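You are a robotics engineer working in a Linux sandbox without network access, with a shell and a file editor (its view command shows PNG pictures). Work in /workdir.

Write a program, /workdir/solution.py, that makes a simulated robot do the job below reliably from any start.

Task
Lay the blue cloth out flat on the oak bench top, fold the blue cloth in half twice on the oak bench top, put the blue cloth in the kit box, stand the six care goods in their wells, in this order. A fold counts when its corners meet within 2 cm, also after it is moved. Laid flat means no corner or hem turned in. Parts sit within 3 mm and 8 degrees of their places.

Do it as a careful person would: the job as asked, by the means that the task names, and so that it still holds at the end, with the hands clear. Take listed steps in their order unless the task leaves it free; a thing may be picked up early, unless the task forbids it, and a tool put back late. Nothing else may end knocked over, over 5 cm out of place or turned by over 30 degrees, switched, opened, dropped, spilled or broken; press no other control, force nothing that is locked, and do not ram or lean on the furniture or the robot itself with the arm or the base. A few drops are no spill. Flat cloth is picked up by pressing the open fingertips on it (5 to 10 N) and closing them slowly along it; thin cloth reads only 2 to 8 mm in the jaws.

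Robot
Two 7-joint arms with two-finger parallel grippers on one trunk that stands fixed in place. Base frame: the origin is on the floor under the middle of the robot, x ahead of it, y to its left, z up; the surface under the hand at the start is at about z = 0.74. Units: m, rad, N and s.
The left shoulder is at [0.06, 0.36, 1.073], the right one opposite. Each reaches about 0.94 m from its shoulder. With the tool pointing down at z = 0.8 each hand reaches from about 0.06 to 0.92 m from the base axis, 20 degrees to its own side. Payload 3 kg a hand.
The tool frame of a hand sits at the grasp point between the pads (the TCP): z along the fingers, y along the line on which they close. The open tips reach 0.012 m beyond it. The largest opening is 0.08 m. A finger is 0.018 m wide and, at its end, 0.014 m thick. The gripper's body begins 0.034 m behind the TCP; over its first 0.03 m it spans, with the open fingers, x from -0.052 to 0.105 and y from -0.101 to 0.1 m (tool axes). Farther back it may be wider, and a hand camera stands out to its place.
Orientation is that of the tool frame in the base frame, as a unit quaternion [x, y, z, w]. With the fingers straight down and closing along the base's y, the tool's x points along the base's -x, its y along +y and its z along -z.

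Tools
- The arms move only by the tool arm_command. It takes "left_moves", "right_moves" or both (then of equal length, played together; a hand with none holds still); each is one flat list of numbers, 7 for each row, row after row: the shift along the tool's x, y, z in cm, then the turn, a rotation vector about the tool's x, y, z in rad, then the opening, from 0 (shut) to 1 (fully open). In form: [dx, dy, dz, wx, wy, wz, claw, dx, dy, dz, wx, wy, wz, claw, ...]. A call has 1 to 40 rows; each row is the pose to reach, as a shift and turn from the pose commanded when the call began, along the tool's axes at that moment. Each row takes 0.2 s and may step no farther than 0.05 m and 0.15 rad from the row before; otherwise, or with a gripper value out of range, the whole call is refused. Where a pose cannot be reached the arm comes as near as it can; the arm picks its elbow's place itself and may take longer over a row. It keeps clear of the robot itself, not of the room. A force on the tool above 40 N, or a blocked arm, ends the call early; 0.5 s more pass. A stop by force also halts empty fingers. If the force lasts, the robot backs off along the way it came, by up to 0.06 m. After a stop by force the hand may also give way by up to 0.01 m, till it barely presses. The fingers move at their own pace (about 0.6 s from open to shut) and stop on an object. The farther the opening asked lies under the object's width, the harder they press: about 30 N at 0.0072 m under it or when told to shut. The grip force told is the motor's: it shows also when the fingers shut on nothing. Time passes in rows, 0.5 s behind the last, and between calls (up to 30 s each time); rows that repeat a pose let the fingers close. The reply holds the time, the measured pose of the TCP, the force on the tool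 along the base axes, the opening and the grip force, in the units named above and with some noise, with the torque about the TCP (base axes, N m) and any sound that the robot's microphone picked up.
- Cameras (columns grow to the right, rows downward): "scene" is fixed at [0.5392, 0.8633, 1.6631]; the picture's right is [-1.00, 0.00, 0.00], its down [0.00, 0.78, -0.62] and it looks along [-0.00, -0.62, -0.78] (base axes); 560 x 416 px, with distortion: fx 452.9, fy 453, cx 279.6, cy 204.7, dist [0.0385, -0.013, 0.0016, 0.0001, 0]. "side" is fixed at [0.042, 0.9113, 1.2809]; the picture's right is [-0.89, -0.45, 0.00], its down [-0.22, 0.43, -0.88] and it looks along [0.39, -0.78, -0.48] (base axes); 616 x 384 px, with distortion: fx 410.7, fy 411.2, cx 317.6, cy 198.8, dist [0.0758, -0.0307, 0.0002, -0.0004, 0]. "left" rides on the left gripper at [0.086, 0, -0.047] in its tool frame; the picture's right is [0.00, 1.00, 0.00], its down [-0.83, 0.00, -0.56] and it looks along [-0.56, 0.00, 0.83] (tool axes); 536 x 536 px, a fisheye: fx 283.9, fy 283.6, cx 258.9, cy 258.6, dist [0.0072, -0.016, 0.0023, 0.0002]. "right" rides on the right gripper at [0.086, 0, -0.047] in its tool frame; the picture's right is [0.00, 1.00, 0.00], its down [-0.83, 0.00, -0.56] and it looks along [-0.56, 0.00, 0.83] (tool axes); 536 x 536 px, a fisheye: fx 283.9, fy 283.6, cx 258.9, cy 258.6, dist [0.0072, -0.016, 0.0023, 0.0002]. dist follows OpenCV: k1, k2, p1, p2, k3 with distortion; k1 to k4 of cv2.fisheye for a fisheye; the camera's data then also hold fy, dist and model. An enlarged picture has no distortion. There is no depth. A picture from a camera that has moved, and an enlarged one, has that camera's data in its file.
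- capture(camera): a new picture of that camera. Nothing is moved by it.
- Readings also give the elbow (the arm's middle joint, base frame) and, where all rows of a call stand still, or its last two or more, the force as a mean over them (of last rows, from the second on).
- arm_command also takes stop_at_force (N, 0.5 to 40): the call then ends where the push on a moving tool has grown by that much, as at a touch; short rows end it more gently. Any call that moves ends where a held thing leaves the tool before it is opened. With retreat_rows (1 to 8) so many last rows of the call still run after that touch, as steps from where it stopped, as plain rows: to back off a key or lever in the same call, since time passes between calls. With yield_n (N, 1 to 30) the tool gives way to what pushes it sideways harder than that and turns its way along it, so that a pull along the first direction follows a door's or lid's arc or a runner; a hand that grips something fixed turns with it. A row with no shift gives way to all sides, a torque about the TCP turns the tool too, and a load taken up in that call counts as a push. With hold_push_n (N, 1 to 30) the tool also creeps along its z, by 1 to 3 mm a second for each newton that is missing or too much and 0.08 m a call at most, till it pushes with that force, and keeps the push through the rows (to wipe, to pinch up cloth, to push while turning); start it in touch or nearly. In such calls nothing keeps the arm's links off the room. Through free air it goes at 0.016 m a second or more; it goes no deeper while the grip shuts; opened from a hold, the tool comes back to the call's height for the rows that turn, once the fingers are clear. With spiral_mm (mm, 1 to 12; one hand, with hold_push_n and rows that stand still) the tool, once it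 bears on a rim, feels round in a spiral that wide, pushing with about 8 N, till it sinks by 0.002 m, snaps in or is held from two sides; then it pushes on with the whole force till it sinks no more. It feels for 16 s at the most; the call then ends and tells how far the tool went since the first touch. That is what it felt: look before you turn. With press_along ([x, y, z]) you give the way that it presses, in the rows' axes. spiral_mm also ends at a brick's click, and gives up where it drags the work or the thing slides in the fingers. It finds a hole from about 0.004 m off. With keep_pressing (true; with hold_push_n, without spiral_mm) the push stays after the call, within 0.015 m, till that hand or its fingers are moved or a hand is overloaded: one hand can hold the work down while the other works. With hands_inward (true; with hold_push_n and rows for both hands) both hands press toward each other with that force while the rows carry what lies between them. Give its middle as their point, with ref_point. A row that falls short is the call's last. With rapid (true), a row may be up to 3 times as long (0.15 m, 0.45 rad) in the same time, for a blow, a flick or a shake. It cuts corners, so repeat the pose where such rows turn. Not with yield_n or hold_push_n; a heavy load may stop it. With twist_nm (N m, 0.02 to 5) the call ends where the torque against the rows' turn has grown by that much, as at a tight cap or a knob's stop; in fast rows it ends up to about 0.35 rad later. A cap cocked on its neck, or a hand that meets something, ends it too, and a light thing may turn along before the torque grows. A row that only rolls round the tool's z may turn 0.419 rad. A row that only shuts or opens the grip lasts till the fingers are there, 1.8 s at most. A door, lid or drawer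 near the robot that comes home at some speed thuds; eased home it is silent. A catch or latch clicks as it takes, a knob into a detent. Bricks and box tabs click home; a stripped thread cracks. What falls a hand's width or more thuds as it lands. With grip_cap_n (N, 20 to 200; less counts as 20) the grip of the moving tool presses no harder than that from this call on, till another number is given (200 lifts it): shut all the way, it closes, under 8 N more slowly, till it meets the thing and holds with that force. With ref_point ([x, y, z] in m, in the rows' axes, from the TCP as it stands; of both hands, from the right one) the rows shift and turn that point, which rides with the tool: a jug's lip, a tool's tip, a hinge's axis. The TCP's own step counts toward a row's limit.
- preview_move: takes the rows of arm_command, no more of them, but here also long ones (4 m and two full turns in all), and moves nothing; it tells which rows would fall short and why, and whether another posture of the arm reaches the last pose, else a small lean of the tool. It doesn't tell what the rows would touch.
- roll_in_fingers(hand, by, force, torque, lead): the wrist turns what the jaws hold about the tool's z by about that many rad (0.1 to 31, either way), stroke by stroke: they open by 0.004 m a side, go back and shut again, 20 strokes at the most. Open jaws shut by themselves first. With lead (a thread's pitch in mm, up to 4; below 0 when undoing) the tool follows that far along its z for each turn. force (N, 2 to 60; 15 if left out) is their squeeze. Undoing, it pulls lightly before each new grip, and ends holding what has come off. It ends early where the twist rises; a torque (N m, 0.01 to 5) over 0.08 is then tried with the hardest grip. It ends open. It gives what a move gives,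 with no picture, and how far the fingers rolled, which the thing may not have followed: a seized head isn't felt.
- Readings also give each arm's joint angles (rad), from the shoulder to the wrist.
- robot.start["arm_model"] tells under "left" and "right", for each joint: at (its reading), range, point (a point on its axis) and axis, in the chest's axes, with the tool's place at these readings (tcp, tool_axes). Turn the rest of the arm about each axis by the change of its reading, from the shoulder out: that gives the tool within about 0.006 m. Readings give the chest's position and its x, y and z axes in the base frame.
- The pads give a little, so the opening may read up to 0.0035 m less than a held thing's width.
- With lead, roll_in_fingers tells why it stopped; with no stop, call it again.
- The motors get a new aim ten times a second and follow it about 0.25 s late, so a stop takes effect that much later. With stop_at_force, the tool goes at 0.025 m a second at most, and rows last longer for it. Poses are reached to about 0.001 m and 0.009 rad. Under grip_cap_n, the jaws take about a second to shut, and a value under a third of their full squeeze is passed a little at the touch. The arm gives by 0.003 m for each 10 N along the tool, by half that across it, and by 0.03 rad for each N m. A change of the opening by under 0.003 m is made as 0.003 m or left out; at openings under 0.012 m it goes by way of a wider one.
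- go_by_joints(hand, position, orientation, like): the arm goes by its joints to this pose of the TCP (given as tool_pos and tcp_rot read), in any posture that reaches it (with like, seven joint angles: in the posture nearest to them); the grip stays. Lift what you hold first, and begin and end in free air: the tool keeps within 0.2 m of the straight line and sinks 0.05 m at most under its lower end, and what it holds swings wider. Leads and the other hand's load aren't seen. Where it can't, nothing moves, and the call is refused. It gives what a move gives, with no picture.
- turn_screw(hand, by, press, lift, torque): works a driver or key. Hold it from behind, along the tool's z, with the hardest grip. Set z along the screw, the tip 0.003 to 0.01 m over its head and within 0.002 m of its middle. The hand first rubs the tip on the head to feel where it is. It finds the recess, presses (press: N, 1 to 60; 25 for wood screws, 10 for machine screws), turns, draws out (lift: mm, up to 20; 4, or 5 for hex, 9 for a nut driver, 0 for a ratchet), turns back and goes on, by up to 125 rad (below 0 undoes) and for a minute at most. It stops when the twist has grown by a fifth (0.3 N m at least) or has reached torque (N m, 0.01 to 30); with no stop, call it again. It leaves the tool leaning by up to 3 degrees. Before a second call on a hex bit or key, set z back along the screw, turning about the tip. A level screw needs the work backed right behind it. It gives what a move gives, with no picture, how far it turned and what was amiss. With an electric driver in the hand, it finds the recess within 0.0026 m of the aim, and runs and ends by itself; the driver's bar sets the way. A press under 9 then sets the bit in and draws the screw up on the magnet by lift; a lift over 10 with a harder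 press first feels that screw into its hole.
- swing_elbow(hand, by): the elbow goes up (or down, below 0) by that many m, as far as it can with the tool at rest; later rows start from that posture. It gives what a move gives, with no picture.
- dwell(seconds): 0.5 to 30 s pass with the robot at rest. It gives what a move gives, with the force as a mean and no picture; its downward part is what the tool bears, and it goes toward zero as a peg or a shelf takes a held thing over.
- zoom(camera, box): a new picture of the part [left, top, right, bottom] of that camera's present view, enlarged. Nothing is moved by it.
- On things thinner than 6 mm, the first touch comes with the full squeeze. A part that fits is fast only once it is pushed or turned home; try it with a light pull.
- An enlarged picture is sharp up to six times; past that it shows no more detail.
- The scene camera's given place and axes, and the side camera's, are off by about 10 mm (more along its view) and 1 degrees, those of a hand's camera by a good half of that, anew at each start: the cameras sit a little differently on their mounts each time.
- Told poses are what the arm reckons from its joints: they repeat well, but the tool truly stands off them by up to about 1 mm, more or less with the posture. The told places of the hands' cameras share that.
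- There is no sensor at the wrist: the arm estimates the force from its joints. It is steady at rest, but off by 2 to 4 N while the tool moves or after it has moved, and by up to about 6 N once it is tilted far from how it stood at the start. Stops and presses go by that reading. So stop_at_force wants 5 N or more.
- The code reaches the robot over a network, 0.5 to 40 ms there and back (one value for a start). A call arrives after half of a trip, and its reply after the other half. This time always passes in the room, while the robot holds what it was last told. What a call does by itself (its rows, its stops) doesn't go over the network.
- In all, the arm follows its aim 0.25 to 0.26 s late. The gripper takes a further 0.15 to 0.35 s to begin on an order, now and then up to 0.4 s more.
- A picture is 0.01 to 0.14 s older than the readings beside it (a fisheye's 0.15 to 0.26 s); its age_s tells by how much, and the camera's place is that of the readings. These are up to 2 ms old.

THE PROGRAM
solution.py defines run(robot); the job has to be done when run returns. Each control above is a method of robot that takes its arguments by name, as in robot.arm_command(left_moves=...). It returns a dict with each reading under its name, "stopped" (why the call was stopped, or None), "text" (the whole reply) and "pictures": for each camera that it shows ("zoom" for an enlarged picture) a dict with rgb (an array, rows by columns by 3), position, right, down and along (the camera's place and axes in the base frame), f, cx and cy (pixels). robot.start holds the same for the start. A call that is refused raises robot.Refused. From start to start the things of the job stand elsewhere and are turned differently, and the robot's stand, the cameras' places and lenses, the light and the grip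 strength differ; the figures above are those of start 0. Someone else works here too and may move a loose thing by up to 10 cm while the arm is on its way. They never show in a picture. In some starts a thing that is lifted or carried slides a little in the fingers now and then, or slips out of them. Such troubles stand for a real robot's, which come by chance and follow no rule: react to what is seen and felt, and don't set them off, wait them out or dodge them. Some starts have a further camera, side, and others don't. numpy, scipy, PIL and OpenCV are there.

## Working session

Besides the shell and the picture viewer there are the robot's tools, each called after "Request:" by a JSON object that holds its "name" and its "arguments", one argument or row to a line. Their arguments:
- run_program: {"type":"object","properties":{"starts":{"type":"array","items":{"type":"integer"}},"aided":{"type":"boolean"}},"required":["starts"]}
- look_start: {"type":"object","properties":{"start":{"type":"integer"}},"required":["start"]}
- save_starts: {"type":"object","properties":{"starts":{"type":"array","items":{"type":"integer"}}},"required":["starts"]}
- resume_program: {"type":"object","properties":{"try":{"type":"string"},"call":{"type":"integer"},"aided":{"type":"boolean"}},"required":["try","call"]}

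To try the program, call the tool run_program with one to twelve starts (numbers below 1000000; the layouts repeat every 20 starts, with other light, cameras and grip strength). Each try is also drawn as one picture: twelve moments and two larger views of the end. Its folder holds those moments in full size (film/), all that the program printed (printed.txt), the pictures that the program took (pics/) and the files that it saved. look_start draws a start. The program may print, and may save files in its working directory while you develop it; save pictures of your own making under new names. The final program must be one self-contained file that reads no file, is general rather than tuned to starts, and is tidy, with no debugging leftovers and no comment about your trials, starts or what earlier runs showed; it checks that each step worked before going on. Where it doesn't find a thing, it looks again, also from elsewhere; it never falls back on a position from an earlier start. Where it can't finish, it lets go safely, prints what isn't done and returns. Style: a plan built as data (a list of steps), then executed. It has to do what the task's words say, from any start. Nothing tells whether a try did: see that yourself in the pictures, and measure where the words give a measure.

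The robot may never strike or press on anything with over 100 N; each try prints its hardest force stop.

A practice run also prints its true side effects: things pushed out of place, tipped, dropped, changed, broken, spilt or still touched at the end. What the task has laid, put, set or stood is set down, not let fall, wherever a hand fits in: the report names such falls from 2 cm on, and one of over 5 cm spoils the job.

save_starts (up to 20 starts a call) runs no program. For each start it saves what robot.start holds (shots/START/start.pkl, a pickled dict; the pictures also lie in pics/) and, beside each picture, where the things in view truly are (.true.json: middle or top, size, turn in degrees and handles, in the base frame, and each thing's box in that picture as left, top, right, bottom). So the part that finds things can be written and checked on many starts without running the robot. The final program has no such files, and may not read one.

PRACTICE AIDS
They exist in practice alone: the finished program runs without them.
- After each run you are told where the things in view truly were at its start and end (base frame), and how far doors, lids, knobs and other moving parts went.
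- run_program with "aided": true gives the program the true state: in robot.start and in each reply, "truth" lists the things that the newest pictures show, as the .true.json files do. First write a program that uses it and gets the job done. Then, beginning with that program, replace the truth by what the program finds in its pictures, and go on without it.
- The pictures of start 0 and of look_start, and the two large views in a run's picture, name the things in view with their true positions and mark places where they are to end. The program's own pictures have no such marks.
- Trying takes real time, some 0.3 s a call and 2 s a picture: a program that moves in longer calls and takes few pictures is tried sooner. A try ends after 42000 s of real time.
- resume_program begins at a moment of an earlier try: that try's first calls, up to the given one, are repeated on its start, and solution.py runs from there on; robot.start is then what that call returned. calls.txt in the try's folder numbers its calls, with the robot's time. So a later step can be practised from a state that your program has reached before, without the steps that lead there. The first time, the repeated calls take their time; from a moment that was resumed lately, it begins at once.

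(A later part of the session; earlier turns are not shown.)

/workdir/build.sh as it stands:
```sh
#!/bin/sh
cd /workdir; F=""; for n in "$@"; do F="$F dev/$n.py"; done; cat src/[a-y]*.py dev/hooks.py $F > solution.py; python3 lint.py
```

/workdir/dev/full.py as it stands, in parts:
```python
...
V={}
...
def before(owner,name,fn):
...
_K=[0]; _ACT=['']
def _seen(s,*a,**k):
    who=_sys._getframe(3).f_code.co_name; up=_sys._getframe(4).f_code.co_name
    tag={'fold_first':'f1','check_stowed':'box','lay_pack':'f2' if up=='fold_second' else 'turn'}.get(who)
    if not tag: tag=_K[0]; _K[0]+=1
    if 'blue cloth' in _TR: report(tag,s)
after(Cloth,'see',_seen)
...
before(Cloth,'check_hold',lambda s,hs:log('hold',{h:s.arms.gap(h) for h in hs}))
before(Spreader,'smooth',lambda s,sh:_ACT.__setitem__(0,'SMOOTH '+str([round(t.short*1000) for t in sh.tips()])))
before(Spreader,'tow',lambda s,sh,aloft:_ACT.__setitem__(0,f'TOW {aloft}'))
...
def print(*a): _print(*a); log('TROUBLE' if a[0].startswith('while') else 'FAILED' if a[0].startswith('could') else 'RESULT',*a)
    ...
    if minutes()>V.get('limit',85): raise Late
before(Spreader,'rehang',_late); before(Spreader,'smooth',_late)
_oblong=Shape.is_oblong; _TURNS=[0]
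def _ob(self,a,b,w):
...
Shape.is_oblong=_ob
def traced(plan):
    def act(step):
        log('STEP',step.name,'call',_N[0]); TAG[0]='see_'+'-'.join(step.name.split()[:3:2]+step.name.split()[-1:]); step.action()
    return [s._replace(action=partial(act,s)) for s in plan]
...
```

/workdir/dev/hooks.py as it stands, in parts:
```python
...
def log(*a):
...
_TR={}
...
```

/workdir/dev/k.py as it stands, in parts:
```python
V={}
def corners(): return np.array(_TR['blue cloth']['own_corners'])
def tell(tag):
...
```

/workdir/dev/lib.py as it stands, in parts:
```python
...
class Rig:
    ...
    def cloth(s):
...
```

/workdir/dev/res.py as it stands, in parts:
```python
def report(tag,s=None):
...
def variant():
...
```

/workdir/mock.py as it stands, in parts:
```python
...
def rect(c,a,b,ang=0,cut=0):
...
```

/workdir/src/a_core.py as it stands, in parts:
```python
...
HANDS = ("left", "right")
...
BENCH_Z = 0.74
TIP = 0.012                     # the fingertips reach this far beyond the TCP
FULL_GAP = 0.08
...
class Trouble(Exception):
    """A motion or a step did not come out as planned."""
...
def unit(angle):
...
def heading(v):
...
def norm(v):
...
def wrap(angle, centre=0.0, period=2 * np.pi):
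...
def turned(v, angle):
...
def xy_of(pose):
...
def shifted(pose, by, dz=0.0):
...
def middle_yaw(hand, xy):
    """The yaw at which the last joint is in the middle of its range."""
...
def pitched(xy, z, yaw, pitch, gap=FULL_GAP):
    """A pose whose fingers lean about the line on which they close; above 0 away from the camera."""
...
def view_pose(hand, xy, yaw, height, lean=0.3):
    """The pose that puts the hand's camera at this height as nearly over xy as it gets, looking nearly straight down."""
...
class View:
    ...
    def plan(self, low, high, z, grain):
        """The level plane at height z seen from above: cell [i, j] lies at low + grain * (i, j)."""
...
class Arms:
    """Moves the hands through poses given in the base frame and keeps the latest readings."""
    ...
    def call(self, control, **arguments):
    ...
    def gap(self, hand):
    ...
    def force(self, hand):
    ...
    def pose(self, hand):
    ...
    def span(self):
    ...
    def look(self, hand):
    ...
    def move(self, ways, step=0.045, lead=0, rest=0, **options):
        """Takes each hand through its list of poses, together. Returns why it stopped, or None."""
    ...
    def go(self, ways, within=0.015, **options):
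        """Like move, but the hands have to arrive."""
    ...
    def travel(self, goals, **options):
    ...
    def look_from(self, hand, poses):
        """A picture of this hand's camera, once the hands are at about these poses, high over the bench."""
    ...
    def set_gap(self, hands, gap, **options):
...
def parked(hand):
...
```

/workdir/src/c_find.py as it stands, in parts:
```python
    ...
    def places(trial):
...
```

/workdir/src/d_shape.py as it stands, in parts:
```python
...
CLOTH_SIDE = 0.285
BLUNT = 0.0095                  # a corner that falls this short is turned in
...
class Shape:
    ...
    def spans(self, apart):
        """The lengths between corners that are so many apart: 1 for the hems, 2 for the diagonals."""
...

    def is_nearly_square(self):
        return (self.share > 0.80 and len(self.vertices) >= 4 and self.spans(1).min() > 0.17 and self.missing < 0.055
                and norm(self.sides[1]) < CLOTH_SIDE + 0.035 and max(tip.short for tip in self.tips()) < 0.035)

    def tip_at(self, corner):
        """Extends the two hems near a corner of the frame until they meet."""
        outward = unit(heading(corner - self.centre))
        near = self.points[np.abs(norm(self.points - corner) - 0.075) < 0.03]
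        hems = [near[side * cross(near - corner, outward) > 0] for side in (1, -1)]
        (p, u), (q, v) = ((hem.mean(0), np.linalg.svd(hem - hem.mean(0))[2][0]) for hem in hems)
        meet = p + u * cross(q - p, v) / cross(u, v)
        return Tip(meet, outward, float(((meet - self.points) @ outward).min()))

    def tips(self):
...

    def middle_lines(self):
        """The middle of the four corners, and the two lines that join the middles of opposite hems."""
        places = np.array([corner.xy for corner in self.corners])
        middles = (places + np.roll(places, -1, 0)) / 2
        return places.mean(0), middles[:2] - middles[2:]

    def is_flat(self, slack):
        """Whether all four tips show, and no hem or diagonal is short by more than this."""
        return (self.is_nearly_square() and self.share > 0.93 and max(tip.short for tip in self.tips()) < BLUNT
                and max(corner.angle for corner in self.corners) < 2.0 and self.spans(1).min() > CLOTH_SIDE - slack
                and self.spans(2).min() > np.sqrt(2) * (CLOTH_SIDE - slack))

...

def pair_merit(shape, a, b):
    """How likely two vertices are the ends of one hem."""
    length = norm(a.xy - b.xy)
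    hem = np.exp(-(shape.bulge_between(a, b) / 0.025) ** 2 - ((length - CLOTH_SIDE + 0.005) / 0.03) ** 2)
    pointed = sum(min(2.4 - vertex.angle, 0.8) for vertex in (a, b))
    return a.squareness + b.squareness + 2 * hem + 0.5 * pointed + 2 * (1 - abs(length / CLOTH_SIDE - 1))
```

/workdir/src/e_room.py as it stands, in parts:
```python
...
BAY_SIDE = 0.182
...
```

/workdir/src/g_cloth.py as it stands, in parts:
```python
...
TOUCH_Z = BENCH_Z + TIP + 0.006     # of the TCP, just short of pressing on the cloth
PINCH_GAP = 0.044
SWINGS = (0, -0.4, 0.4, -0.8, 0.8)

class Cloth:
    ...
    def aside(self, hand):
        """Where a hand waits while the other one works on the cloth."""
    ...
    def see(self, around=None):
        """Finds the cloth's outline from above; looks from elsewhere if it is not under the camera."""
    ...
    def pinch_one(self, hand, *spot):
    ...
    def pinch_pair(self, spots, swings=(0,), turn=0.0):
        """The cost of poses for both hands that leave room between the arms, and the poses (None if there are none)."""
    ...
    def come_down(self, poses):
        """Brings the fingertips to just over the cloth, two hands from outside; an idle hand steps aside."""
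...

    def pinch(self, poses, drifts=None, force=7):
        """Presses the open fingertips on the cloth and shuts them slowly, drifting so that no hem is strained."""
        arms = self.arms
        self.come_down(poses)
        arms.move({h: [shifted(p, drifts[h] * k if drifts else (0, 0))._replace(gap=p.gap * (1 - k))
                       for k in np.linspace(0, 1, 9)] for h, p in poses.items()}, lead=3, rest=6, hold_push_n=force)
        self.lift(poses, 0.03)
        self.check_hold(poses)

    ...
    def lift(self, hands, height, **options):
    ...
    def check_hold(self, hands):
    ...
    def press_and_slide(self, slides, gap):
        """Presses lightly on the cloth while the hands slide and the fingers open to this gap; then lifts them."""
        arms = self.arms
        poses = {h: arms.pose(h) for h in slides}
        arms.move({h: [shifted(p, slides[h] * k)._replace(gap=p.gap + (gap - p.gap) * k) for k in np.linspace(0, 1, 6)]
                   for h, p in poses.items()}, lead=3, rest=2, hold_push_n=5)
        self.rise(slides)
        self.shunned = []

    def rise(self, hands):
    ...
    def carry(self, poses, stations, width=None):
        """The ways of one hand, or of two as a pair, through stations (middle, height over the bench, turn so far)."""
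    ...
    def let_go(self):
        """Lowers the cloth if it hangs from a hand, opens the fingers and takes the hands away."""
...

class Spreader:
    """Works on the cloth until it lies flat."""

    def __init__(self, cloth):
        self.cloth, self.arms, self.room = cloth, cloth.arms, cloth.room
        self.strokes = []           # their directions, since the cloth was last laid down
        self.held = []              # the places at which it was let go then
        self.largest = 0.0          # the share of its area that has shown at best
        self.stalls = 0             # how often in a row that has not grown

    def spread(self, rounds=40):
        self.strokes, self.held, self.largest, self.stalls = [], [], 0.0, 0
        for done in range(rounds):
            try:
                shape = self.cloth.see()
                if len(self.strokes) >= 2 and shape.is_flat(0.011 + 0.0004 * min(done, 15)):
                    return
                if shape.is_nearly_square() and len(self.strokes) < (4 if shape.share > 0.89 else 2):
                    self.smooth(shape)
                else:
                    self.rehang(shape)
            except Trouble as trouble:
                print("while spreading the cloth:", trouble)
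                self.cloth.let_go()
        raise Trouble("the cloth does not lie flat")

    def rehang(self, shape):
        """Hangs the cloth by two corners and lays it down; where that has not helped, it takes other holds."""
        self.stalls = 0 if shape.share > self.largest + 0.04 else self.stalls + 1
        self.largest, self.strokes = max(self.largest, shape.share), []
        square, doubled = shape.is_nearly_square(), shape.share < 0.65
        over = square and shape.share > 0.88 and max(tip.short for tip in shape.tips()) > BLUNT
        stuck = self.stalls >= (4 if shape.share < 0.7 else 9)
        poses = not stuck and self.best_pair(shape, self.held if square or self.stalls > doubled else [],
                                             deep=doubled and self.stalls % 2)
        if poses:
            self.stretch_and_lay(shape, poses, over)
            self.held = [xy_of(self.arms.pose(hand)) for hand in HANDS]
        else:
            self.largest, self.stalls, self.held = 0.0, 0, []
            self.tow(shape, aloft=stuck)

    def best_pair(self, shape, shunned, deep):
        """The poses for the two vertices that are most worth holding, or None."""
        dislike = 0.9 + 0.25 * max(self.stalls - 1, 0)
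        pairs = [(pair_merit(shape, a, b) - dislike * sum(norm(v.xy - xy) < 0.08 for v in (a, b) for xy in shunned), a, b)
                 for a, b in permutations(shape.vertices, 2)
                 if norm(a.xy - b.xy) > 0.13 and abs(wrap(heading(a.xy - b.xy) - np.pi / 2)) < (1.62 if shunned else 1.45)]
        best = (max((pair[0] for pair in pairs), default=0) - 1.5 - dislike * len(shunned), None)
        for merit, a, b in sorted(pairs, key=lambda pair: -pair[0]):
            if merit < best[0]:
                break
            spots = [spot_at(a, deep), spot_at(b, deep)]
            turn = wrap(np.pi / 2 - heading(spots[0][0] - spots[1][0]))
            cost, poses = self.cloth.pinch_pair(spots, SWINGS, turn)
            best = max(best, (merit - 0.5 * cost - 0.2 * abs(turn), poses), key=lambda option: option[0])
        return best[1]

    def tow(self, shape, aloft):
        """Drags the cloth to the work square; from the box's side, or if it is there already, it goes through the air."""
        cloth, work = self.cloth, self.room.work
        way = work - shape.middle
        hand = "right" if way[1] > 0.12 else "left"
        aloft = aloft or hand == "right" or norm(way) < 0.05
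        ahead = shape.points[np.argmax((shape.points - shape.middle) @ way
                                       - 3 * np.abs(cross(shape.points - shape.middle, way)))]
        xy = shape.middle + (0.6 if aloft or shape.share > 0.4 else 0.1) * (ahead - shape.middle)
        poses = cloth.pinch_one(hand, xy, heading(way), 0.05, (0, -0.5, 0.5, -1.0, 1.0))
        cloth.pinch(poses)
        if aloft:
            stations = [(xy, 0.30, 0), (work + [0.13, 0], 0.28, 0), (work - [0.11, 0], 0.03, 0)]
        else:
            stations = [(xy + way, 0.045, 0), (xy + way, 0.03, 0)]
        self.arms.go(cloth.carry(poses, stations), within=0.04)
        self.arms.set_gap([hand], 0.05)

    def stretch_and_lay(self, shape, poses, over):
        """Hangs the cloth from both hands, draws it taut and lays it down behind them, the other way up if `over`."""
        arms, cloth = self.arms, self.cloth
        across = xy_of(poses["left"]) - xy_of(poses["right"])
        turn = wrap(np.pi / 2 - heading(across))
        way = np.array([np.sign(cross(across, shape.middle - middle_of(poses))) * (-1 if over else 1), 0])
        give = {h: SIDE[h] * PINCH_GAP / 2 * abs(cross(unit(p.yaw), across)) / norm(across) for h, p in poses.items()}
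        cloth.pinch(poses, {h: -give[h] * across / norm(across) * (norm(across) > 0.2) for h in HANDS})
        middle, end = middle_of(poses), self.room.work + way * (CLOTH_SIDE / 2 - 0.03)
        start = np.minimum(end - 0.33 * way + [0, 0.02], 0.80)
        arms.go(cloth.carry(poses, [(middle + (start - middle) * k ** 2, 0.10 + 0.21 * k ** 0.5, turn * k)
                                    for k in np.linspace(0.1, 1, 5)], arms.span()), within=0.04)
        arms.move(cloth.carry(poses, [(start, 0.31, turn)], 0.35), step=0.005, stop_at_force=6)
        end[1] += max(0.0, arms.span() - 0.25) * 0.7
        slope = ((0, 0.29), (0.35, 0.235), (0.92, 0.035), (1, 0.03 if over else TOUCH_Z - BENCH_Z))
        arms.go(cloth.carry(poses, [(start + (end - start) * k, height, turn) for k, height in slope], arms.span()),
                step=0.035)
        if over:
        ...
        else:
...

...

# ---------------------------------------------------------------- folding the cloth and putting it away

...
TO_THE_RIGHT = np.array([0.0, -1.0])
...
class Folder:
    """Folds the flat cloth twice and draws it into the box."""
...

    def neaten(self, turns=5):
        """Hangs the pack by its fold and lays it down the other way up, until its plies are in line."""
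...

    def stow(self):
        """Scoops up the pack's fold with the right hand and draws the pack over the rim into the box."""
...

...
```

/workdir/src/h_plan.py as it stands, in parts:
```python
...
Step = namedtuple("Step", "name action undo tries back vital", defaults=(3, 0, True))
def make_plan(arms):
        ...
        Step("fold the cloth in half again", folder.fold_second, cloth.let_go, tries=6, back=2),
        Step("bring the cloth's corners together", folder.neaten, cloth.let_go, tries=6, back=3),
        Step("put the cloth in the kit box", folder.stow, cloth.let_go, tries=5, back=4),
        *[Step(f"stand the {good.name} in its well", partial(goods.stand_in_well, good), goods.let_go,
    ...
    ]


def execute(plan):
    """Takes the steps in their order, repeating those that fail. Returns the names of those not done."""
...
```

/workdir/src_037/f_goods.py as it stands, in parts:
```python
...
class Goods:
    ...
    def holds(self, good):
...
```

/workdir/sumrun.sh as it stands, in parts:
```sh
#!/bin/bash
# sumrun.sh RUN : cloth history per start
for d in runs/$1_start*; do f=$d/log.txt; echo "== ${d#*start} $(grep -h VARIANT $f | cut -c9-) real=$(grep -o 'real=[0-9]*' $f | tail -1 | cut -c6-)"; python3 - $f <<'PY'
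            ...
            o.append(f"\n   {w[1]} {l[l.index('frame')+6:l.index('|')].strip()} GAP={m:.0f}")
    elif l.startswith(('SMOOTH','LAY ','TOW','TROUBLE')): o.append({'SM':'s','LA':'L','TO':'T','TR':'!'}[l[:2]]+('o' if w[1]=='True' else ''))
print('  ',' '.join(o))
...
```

```bash
cd /workdir && cp -r src src_053 && python3 - <<'EOF'
import re
p='src/g_cloth.py'; s=open(p).read()
s=s.replace('''PINCH_GAP = 0.044
''','''SKIM_Z = BENCH_Z + TIP + 0.0032     # the fingertips just clear one layer
PIN_Z = BENCH_Z + TIP - 0.001       # they hold it down with about 8 N
PINCH_GAP = 0.044
''')
s=s.replace('def pinch(self, poses, drifts=None, force=7):','def pinch(self, poses, drifts=None, force=9):')
s=s.replace('''        """Presses lightly on the cloth while the hands slide and the fingers open to this gap; then lifts them."""''',
'''        """Presses on the cloth while the hands slide and the fingers open; eases off slowly, or it would snap back."""''')
s=s.replace('''lead=3, rest=2, hold_push_n=5)
        self.rise(slides)''','''lead=3, rest=2, hold_push_n=6)
        self.lift(slides, 0.0035, step=0.0006)
        self.rise(slides)''')
a=s.index('class Spreader:'); b=s.index('    def best_pair(')
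s=s[:a]+'''class Spreader:
    """Works on the cloth until it lies flat."""

    def __init__(self, cloth):
        self.cloth, self.arms, self.room = cloth, cloth.arms, cloth.room
        self.begin()

    def begin(self):
        self.held = []              # the places at which the cloth was last let go
        self.over = False           # whether it was turned over then, which leaves the held hem turned in
        self.strokes = []           # their directions, since then
        self.brushed = []           # the tips that were brushed, since then
        self.flap_lays = 0          # how many times in a row a corner has stayed turned in
        self.largest = 0.0          # the share of its area that has shown at best
        self.stalls = 0             # how often in a row that has not grown

    def spread(self, rounds=70):
        self.begin()
        for _ in range(rounds):
            try:
                shape = self.cloth.see()
                if shape.is_flat():
                    return
                flaps = sorted(shape.flaps(), key=self.times_brushed)
                if flaps and self.times_brushed(flaps[0]) < 2 and len(self.brushed) < 5:
                    self.brush(flaps[0])
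                elif shape.is_nearly_square() and not flaps and not self.over and len(self.strokes) < 4:
                    self.smooth(shape)
                else:
                    self.rehang(shape)
            except Trouble as trouble:
                print("while spreading the cloth:", trouble)
                self.cloth.let_go()
        raise Trouble("the cloth does not lie flat")

    def times_brushed(self, tip):
        return sum(norm(tip.xy - xy) < 0.07 for xy in self.brushed)

    def rehang(self, shape):
        """Hangs the cloth by two corners and lays it down; where that has not helped, it takes other holds."""
        self.stalls = 0 if shape.share > self.largest + 0.04 else self.stalls + 1
        self.largest, self.strokes, self.brushed = max(self.largest, shape.share), [], []
        if shape.lies_open():
            self.flap_lays = self.flap_lays + 1 if shape.flaps() else 0
        over = bool(shape.flaps()) and self.flap_lays % 2 == 0 and not self.over
        doubled = shape.share < 0.65
        stuck = self.stalls >= (4 if shape.share < 0.7 else 9)
        dislike = 3.0 if self.over else 0.9 + 0.25 * max(self.stalls - 1, 0) if self.stalls > doubled else 0.0
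        poses = not stuck and self.best_pair(shape, dislike, deep=doubled and self.stalls % 2)
        if poses:
            self.stretch_and_lay(shape, poses, over)
            self.held, self.over = [xy_of(self.arms.pose(hand)) for hand in HANDS], over
        else:
            self.begin()
            self.tow(shape, aloft=stuck)

'''+s[b:]
a=s.index('    def best_pair('); b=s.index('    def tow(')
s=s[:a]+'''    def best_pair(self, shape, dislike, deep):
        """The poses for the two vertices that are most worth holding, or None; the last holds count less by `dislike`."""
        pairs = [(pair_merit(shape, a, b) - dislike * sum(norm(v.xy - xy) < 0.08 for v in (a, b) for xy in self.held), a, b)
                 for a, b in permutations(shape.vertices, 2)
                 if norm(a.xy - b.xy) > 0.13 and abs(wrap(heading(a.xy - b.xy) - np.pi / 2)) < 1.62]
        best = (max((pair[0] for pair in pairs), default=0) - 1.5 - dislike * len(self.held), None)
        for merit, a, b in sorted(pairs, key=lambda pair: -pair[0]):
            if merit < best[0]:
                break
            spots = [spot_at(a, b, deep), spot_at(b, a, deep)]
            turn = wrap(np.pi / 2 - heading(spots[0][0] - spots[1][0]))
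            cost, poses = self.cloth.pinch_pair(spots, SWINGS, turn)
            best = max(best, (merit - 0.8 * cost - 0.25 * abs(turn), poses), key=lambda option: option[0])
        return best[1]

'''+s[b:]
a=s.index("        end[1] += max(0.0"); b=s.index('# ---------------------------------------------------------------- folding')
s=s[:a]+'''        width = arms.span() - 0.005
        end[1] += max(0.0, width - 0.27) * 0.7
        slope = ((0, 0.29), (0.35, 0.235), (1, 0.035), (1, 0.03 if over else TOUCH_Z - BENCH_Z))
        arms.go(cloth.carry(poses, [(start + (end - start) * k, height, turn) for k, height in slope], width), step=0.035)
        if over:
            arms.set_gap(HANDS, PINCH_GAP)
            cloth.rise(HANDS)
        else:
            cloth.press_and_slide({h: PINCH_GAP / 2 * way + [0, give[h]] for h in HANDS}, PINCH_GAP)

    def on_line(self, places, way):
        """Shut fingers just over two places on a line: the poses, and the hands in the order of the places."""
        hands = HANDS if places[0][1] > places[1][1] else HANDS[::-1]
        poses = self.cloth.pinch_pair([(places[hands.index(h)], heading(way), 0.0) for h in HANDS], SWINGS)[1]
        self.cloth.come_down(poses)
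        return poses, hands

    def brush(self, tip):
        """Holds the cloth down with one hand while the other brushes a turned-in corner outward, lower the second time."""
        z = SKIM_Z - 0.0017 * self.times_brushed(tip)
        self.brushed.append(tip.xy)
        start = tip.xy - (2 * tip.short + 0.022) * tip.outward
        poses, (brush, pin) = self.on_line([start, start - 0.19 * tip.outward], tip.outward)
        ways = {pin: [poses[pin]._replace(z=PIN_Z)],
                brush: [poses[brush], poses[brush]._replace(z=z + 0.001),
                        *(shifted(poses[brush], reach * tip.outward)._replace(z=z) for reach in (0.012, 2 * tip.short + 0.034))]}
        self.arms.move(ways, step=0.008)
        self.cloth.rise(poses)
        self.cloth.shunned = []

    def smooth(self, shape):
        """Strokes two opposite tips outward, presses them down and draws their diagonal straight."""
        def need(ends):
            across = ends[0].xy - ends[1].xy
            return -norm(across) - 0.008 * sum(abs(across @ way) > 0.3 for way in self.strokes)

        ends = max((shape.corners[i::2] for i in (0, 1)), key=need)
        way = unit(heading(ends[0].xy - ends[1].xy))
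        self.strokes.append(way)
        poses, hands = self.on_line([ends[0].xy - 0.055 * way, ends[1].xy + 0.055 * way], way)
        outward = dict(zip(hands, (way, -way)))
        self.arms.go({h: [shifted(p, reach * outward[h], -0.002) for reach in (0, 0.032)] for h, p in poses.items()}, step=0.008)
        slack = CLOTH_SIDE * np.sqrt(2) - norm(ends[0].xy - ends[1].xy)
        self.cloth.press_and_slide({h: outward[h] * np.clip(slack / 2 + 0.002, 0.003, 0.04) for h in HANDS}, 0.0)


def spot_at(vertex, other, deep):
    """Where to pinch a vertex, the heading of the ridge, and the opening: along its hem, or a sharp vertex's bisector."""
    if deep or vertex.angle < 1.2:
        return vertex.xy + (0.055 if deep else 0.035) * unit(vertex.inward), vertex.inward, PINCH_GAP
    leg = leg_towards(vertex, other)
    along = 0.017 + max(0.055 / np.tan(vertex.angle), 0.0)
    return vertex.xy + turned((along, 0.033 * np.sign(wrap(vertex.inward - leg))), leg), leg, PINCH_GAP


'''+s[b:]
a=s.index('    def neaten('); b=s.index('    def stow(')
s=s[:a]+s[b:]
open(p,'w').write(s)

p='src/d_shape.py'; s=open(p).read()
a=s.index('    def is_nearly_square'); b=s.index('    def tip_at')
s=s[:a]+'''    def lies_open(self):
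        """Whether it all but fills a rectangle of about its own size."""
        short, long = norm(np.array(self.sides))
        return (self.share > 0.72 and self.area > 0.86 * short * long and long < CLOTH_SIDE + 0.035
                and len(self.vertices) >= 4 and self.missing < 0.06)

    def is_nearly_square(self):
        return self.lies_open() and self.share > 0.86 and self.spans(1).min() > 0.17

'''+s[b:]
s=s.replace('''    def middle_lines(self):''','''    def flaps(self):
        """The tips at which a cloth that lies open is turned in."""
        return [tip for tip in self.tips() if BLUNT < tip.short < 0.045] if self.lies_open() else []

    def middle_lines(self):''')
s=s.replace('''    def is_flat(self, slack):''','''    def is_flat(self, slack=0.011):''')
s=s.replace('''def pair_merit(''','''def leg_towards(vertex, other):
    """The heading of that leg of a vertex which points more towards the other vertex."""
    return vertex.inward + vertex.angle / 2 * np.sign(wrap(heading(other.xy - vertex.xy) - vertex.inward))


def pair_merit(''')
s=s.replace('''    return a.squareness + b.squareness + 2 * hem + 0.5 * pointed + 2''','''    in_line = sum(np.exp(-(wrap(leg_towards(v, w) - heading(w.xy - v.xy)) / 0.35) ** 2) for v, w in ((a, b), (b, a)))
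    return a.squareness + b.squareness + 2 * hem + 0.5 * pointed + 0.4 * in_line + 2''')
open(p,'w').write(s)

p='src/h_plan.py'; s=open(p).read()
s=s.replace('''        Step("bring the cloth's corners together", folder.neaten, cloth.let_go, tries=6, back=3),
''','').replace('folder.stow, cloth.let_go, tries=5, back=4','folder.stow, cloth.let_go, tries=5, back=3')
open(p,'w').write(s)
EOF
cat mock.py | head -60; cat lint.py
```

```text
from off import *
from scipy.spatial.transform import Rotation as Rot
S.log=lambda *a:None; S.report=lambda *a:None; S.hang=lambda *a:None; S.V={'pair':1,'force':9}
class Robot:
    class Refused(Exception): pass
    def __init__(s):
        s.start={}; s.bad=[]; s.rows=0; s.near={}
        for h in S.HANDS:
            p=S.parked(h); s.start.update({h+'_tool_pos':list(p[:3]),h+'_tcp_rot':[0,1,0,0],h+'_opening':.08,h+'_force':[0,0,0],h+'_joint angles':[0]*7})
        s.st=dict(s.start)
    def go_by_joints(s,hand,position,orientation,like):
        s.st.update({hand+'_tool_pos':position,hand+'_tcp_rot':orientation}); s.joints=getattr(s,'joints',0)+1; return dict(s.st,stopped=None)
    def arm_command(s,**k):
        H=[h for h in S.HANDS if h+'_moves' in k]; R={h:Rot.from_quat(s.st[h+'_tcp_rot']) for h in H}; p={h:np.array(s.st[h+'_tool_pos']) for h in H}
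        r={h:np.array(k[h+'_moves']).reshape(-1,7) for h in H}
        for h in H:
            z=np.r_[np.zeros((1,7)),r[h]]; Q=Rot.from_rotvec(z[:,3:6]); assert len(r[h])<=40 and S.norm(np.diff(z[:,:3],axis=0)).max()<=5 and (Q[:-1].inv()*Q[1:]).magnitude().max()<=.15
        for i in range(1 if 'stop_at_force' in k else len(r[H[0]])):
            for h in H:
                q=r[h][i]
                s.st.update({h+'_tool_pos':list(p[h]+R[h].apply(q[:3]/100)),h+'_tcp_rot':(R[h]*Rot.from_rotvec(q[3:6])).as_quat().tolist(),h+'_opening':max(q[6]*.08,.002)})
                s.arms.readings.update(s.st); P=s.arms.pose(h); w=S.norm(S.wrist_of(h,P))
                if not S.in_reach(h,P): s.bad.append((s.tag,h,np.round(P[:4],2).tolist(),round(w,3)))
            s.near[s.tag]=min(s.near.get(s.tag,1),S.room_between(*[S.arm_balls(h,s.arms.pose(h)) for h in S.HANDS]))
        return dict(s.st,stopped=None)
def rect(c,a,b,ang=0,cut=0):
    P=[(-a/2,-b/2),(a/2,-b/2)]+([(a/2,b/2-cut),(a/2-cut,b/2)] if cut else [(a/2,b/2)])+[(-a/2,b/2)]
    return S.Shape(S.turned(np.array(P),ang)+c)
def world(sid):
    T=true(sid); R=Robot(); a=S.Arms(R); R.arms=a; room=S.Room(a); b=np.array(T['oak bench top'].get('top',T['oak bench top'].get('centre'))[:2])
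    room.edges=np.array([b[0]-.35,b[0]+.35,b[1]-.6,b[1]+.6]); a.walls=(room.edges[1]+.005,room.edges[2]-.005); a.look=lambda h:None
    room.bay=np.array([room.edges[0]+.263,room.edges[2]+.42]); room.wells={g:room.bay+[0,-.145] for g in S.GOODS}
    room.work=np.array([max(room.edges[0]+.04+.1425,.55),max(room.bay[1]+.091+.055+.1425,.08)])
    room.goods={g:np.array(T[g.name]['centre'][:2]) for g in S.GOODS if g.name in T}
    room.moved=[g for g,xy in room.goods.items() if room.in_cloths_way(xy)]
    for g in room.moved: del room.goods[g]
    room.look_at_box=lambda:None
    return R,a,room
if __name__=='__main__':
  for sid in range(20):
    try: R,a,room=world(sid)
    except KeyError as e: print(sid,'no',e); continue
    C=S.Cloth(a,room); Sp=S.Spreader(C); F=S.Folder(C); w=room.work; nxt=[None]; C.outline_in=lambda v:nxt[0]
    mid=np.array([max(w[0],.6),w[1]+.02]); W=rect(w,.28,.28); PK=np.array([room.bay[0],max(room.bay[1]+.171,0)+.06])
    ops=[('see',C.see,W),('sm1',lambda:(Sp.smooth(rect(w,.275,.275)),C.see()),W),('sm2',lambda:(Sp.smooth(rect(w,.275,.275,0,.02)),C.see()),W),('flip',lambda:(Sp.rehang(rect(w,.28,.28,0,.02)),C.see()),W),('lay',lambda:(Sp.rehang(rect(w,.22,.28,3.1,.04)),C.see()),W),
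         ('lay2',lambda:(Sp.rehang(rect(w,.22,.28,3.1,.04)),C.see()),W),('towbox',lambda:(Sp.tow(rect(room.bay,.14,.14),0),C.see()),W),('towmid',lambda:(Sp.tow(rect(w,.14,.14),0),C.see()),W),
         ('f1',lambda:(setattr(C,'shape',rect(w,.283,.283,.05)),F.fold_first()),rect(w,.144,.286,-.05)),('f2',F.fold_second,rect(PK,.146,.146,.05)),('neat',F.neaten,rect(PK,.146,.146,-.05)),('stow',F.stow,rect(room.bay,.146,.146))]
    out=[]
    for tag,f,n in ops:
        R.tag=tag; nxt[0]=n
        try: f()
        except S.Trouble as e: out.append((tag,str(e)))
    worst={}
    for t,h,p,wd in R.bad: worst[t,h]=(p,wd)
    print(sid,room.bay,w,len(room.moved),out,worst,{k:round(v,3) for k,v in R.near.items() if v<.028})
import dis,sys,types,builtins,importlib,re
m=importlib.import_module('solution'); src=open('solution.py').read()
def walk(c):
    for i in dis.get_instructions(c):
        if i.opname=='LOAD_GLOBAL' and not hasattr(m,i.argval) and not hasattr(builtins,i.argval): print('undefined',i.argval,c.co_name)
    for k in c.co_consts:
        if isinstance(k,types.CodeType): walk(k)
walk(compile(src,'s','exec'))
for obj,cls in(('arms','Arms'),('room','Room'),('cloth','Cloth'),('shape','Shape'),('goods','Goods'),('view','View'),('folder','Folder')):
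    body=src[src.index(f'class {cls}'):]; body=body[:re.search(r'\n\n\n',body).start()]
    for a in set(re.findall(rf'\b{obj}\.(\w+)',src))|set(re.findall(r'\bself\.(\w+)',body)):
        if not hasattr(getattr(m,cls),a) and not re.search(rf'self\.{a}\b[^\n]* = ',body) and a not in('items','values','update'): print('attr?',obj,a)
for n in re.findall(r'def (\w+)',src)+re.findall(r'^([A-Z_]+) =',src,re.M):
    if len(re.findall(rf'\b{n}\b',src))<2: print('unused',n)
```

```bash
cd /workdir && python3 - <<'EOF'
p='src/d_shape.py'; s=open(p).read()
s=s.replace('''        near = self.points[np.abs(norm(self.points - corner) - 0.075) < 0.03]
''','''        away = norm(self.points - corner)
        near = self.points[np.abs(away - max(0.075, 0.04 + 1.45 * away.min())) < 0.03]
''').replace('if BLUNT < tip.short < 0.045]','if tip.short > BLUNT]')
open(p,'w').write(s)
p='dev/full.py'; s=open(p).read()
s=s.replace('''before(Spreader,'smooth',lambda s,sh:_ACT''','''before(Spreader,'brush',lambda s,t:_ACT.__setitem__(0,f'BRUSH {round(t.short*1000)} {s.times_brushed(t)}'))
before(Spreader,'smooth',lambda s,sh:_ACT''')
a=s.index('_oblong=Shape'); b=s.index('def traced'); s=s[:a]+s[b:]
s=s.replace("before(Spreader,'smooth',_late)","before(Spreader,'smooth',_late); before(Spreader,'brush',_late)")
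open(p,'w').write(s)
s=open('sumrun.sh').read().replace("'TOW','TROUBLE')","'TOW','TROUBLE','BRUSH')").replace("'TR':'!'","'TR':'!','BR':'b'"); open('sumrun.sh','w').write(s)
s=open('mock.py').read()
s=s.replace("('sm2',lambda:(Sp.smooth(rect(w,.275,.275,0,.02)),C.see()),W)","('sm2',lambda:(Sp.smooth(rect(w,.275,.275)),C.see()),W),*[(f'br{k}',lambda k=k:(Sp.brush(rect(w,.28,.28,k*1.57,.04).flaps()[0]),C.see()),W) for k in range(4)]").replace("('neat',F.neaten,rect(PK,.146,.146,-.05)),","")
open('mock.py','w').write(s)
EOF
cat > dev/cyc.py <<'EOF'
def corners(): return np.array(_TR['blue cloth']['own_corners'])
def I(v): return np.int32(np.round(np.array(v)*1000)).tolist()
TRIALS=[dict(rows=4),dict(rows=13),dict(rows=4,force=30),dict(rows=7,off=-.035),dict(rows=7,force=10),dict(rows=7,off=.035)]
FINALS=[dict(rows=13),dict(rows=7,off=.035),dict(rows=4),dict(rows=7,off=-.03)]
_E=[0]
def fold_second(self):
    C,a,L=self.cloth,self.arms,'left'; e=_E[0]+V['k']; _E[0]+=1
    centre,lines=C.shape.middle_lines(); ridge=wrap(heading(min(lines,key=norm)),0,np.pi); u,t=unit(ridge),unit(ridge+np.pi/2)
    c0=corners(); o=np.argsort(c0[:,:2]@t); (Lb,Ub),(Lt,Ut)=[sorted(x,key=lambda i:c0[i,2]) for x in(o[:2],o[2:])]; o=[Ub,Lb,Lt,Ut]; sg=np.array([-1,-1,1,1])
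    log('G start idx',*o,'len',I(sg*((c0[o,:2]-centre)@t)),'lat',I((c0[o,:2]-centre)@u),'z',I(c0[o,2]-.74),'top',_TR['blue cloth']['top_z'])
    def stage(tag):
        TAG[0]='g-'+tag; a.look(L); d=corners()[o]-c0[o]
        log('G',tag,'in',I(-sg*(d[:,:2]@t)),'lat',I(d[:,:2]@u),'z',I(corners()[o,2]-.74),'top',_TR['blue cloth']['top_z'],'gap',a.gap(L),'tq',a.readings['left_ft_torque'],'F',a.force(L))
    def push(g,first):
        poses=C.pinch_one(L,centre+g.get('off',0)*u,ridge,FULL_GAP); p=poses[L]; F=g.get('force',20); log('G variant',g,np.array(p))
        if first: C.come_down(poses); stage('a')
        else: a.go({L:[shifted(a.pose(L),(0,0),.02),shifted(p,(0,0),.02),p]},step=.012)
        a.move({L:[p]},rest=5,hold_push_n=F)
        a.move({L:[p._replace(z=a.pose(L).z,gap=x) for x in np.linspace(p.gap,.028,g['rows'])]},lead=2,rest=4,hold_push_n=F); stage('b'); return poses,p,F
    def close(poses): C.lift(poses,.016,step=.006,rest=1); stage('up'); a.set_gap(poses,0.); stage('c')
    def undo(poses,p,F):
        a.move({L:[p._replace(z=a.pose(L).z,gap=x) for x in np.linspace(a.pose(L).gap,p.gap,4)]},lead=2,rest=4,hold_push_n=F); C.lift(poses,.008,step=.001); stage('undone')
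    for n in range(2):
        poses,p,F=push(TRIALS[(2*e+n)%6],n==0)
        if n and V['k']%3==0:
            close(poses); a.set_gap(poses,.026); a.go({L:[p._replace(gap=.026)]},step=.006); a.move({L:[p._replace(gap=.026)]},rest=5,hold_push_n=F)
        undo(poses,p,F)
    g=FINALS[e%4]; poses,p,F=push(g,False); close(poses); C.check_hold(poses)
    way=TO_THE_RIGHT; end=np.array([self.room.bay[0]+g.get('off',0),max(self.room.bay[1]+BAY_SIDE/2+.08,0.)]); start=end-way*.29; turn=-ridge
    def rel(tag,hung):
        c=corners()[o]; d=c-c[1]; log('G',tag,'len',I(-d[:,2] if hung else d[:,1]),'lat',I(d[:,0]),'y',I(c[:,1]-a.pose(L).y),'z',I(c[:,2]-.74),'GAP',int(1000*norm(c[:,None]-c).max()))
    a.go(C.carry(poses,[(xy_of(p),.17,0),(start,.17,turn)]),step=.025,rest=2); TAG[0]='g-hang'; a.look(L); rel('hang',True)
    a.go(C.carry(poses,[(start,.16,turn),(end-.13*way,.105,turn),(end-.015*way,.03,turn),(end,.021,turn)]),step=.025)
    a.set_gap(poses,.02); C.rise(poses); TAG[0]='see-f2'; s=C.see(end-.06*way); _K[0]-=1; rel('laid',False); report('f2',s)
    tip=max(s.frame,key=lambda xy:xy.sum())
    with suppress(Trouble):
        TAG[0]='g-top'; a.look_from(L,{'right':C.aside('right'),L:view_pose(L,tip,0.,.14,.3)})
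        TAG[0]='g-side'; yaw=wrap(-2.36,middle_yaw(L,tip)); a.look_from(L,{L:pitched(tip-.01*unit(yaw),.785,yaw,.1)})
    raise Trouble('again')
Folder.fold_second=fold_second
def run(robot):
    V.update(variant()); a=Arms(robot); plan=make_plan(a); plan=traced(plan[:10]); plan=[s._replace(tries=30) if i>6 else s for i,s in enumerate(plan)]
    try: log('UNDONE',execute(plan))
    except Late: log('LATE')
    a.travel({h:parked(h) for h in HANDS}); a.call('capture',camera='scene'); report('end')
EOF
./build.sh res full cyc; timeout 550 python3 mock.py 2>&1 | cut -c1-330
```

```text
attr? room min
attr? goods get
unused start_id
unused thing
unused rebuild
0 [ 0.6  -0.22] [0.55 0.08] 2 [] {} {}
1 [ 0.65 -0.32] [0.57 0.08] 2 [] {} {}
2 [ 0.5  -0.27] [0.55 0.08] 1 [] {} {}
3 [ 0.6  -0.17] [0.55 0.12] 1 [] {} {}
4 [ 0.65 -0.27] [0.57 0.08] 2 [] {} {}
5 [ 0.55 -0.12] [0.55 0.17] 1 [] {} {}
6 [ 0.5  -0.27] [0.55 0.08] 1 [] {} {}
7 [ 0.5  -0.27] [0.55 0.08] 2 [] {} {}
8 [ 0.45 -0.12] [0.55 0.17] 2 [] {} {}
9 [ 0.55 -0.27] [0.55 0.08] 1 [] {} {}
10 [ 0.65 -0.32] [0.57 0.08] 1 [] {} {}
11 [ 0.55 -0.32] [0.55 0.08] 1 [] {} {}
12 [ 0.7  -0.17] [0.62 0.12] 2 [] {('br3', 'right'): ([0.77, -0.03, 0.76, 2.35], np.float64(0.704)), ('lay2', 'right'): ([0.76, -0.01, 0.76, 1.55], np.float64(0.701))} {}
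13 [ 0.7  -0.22] [0.62 0.08] 1 [] {} {}
14 [ 0.6  -0.27] [0.55 0.08] 1 [] {} {}
15 [ 0.7  -0.22] [0.62 0.08] 1 [] {} {}
16 [ 0.55 -0.37] [0.55 0.08] 0 [] {} {}
17 [ 0.55 -0.12] [0.55 0.17] 1 [] {} {}
18 [ 0.6  -0.17] [0.55 0.12] 1 [] {} {}
19 [ 0.55 -0.27] [0.55 0.08] 0 [] {} {}
```

```bash
cd /workdir && python3 - <<'EOF'
p='src/g_cloth.py'; s=open(p).read()
s=s.replace("way * (CLOTH_SIDE / 2 - 0.03)","way * (CLOTH_SIDE / 2 - (0.03 if over else 0.052))")
s=s.replace("slope = ((0, 0.29), (0.35, 0.235), (1, 0.035), (1, 0.03 if over else TOUCH_Z - BENCH_Z))","slope = ((0, 0.29), (0.35, 0.235), (1, 0.028), (1, 0.028 if over else TOUCH_Z - BENCH_Z))")
s=s.replace("{h: PINCH_GAP / 2 * way + [0, give[h]] for h in HANDS}","{h: 0.6 * PINCH_GAP * way + [0, give[h]] for h in HANDS}")
open(p,'w').write(s)
EOF
./build.sh res full cyc; timeout 550 python3 mock.py 2>&1 | cut -c1-330 | grep -v '\[\] {} {}'; for k in 0 1 2 3 4 5 6 7 8 9 10 11; do echo "k=$k,limit=55"; done > queue.txt
```

```text
attr? room min
attr? goods get
unused start_id
unused thing
unused rebuild
12 [ 0.7  -0.17] [0.62 0.12] 2 [] {('br3', 'right'): ([0.77, -0.03, 0.76, 2.35], np.float64(0.704))} {}
```

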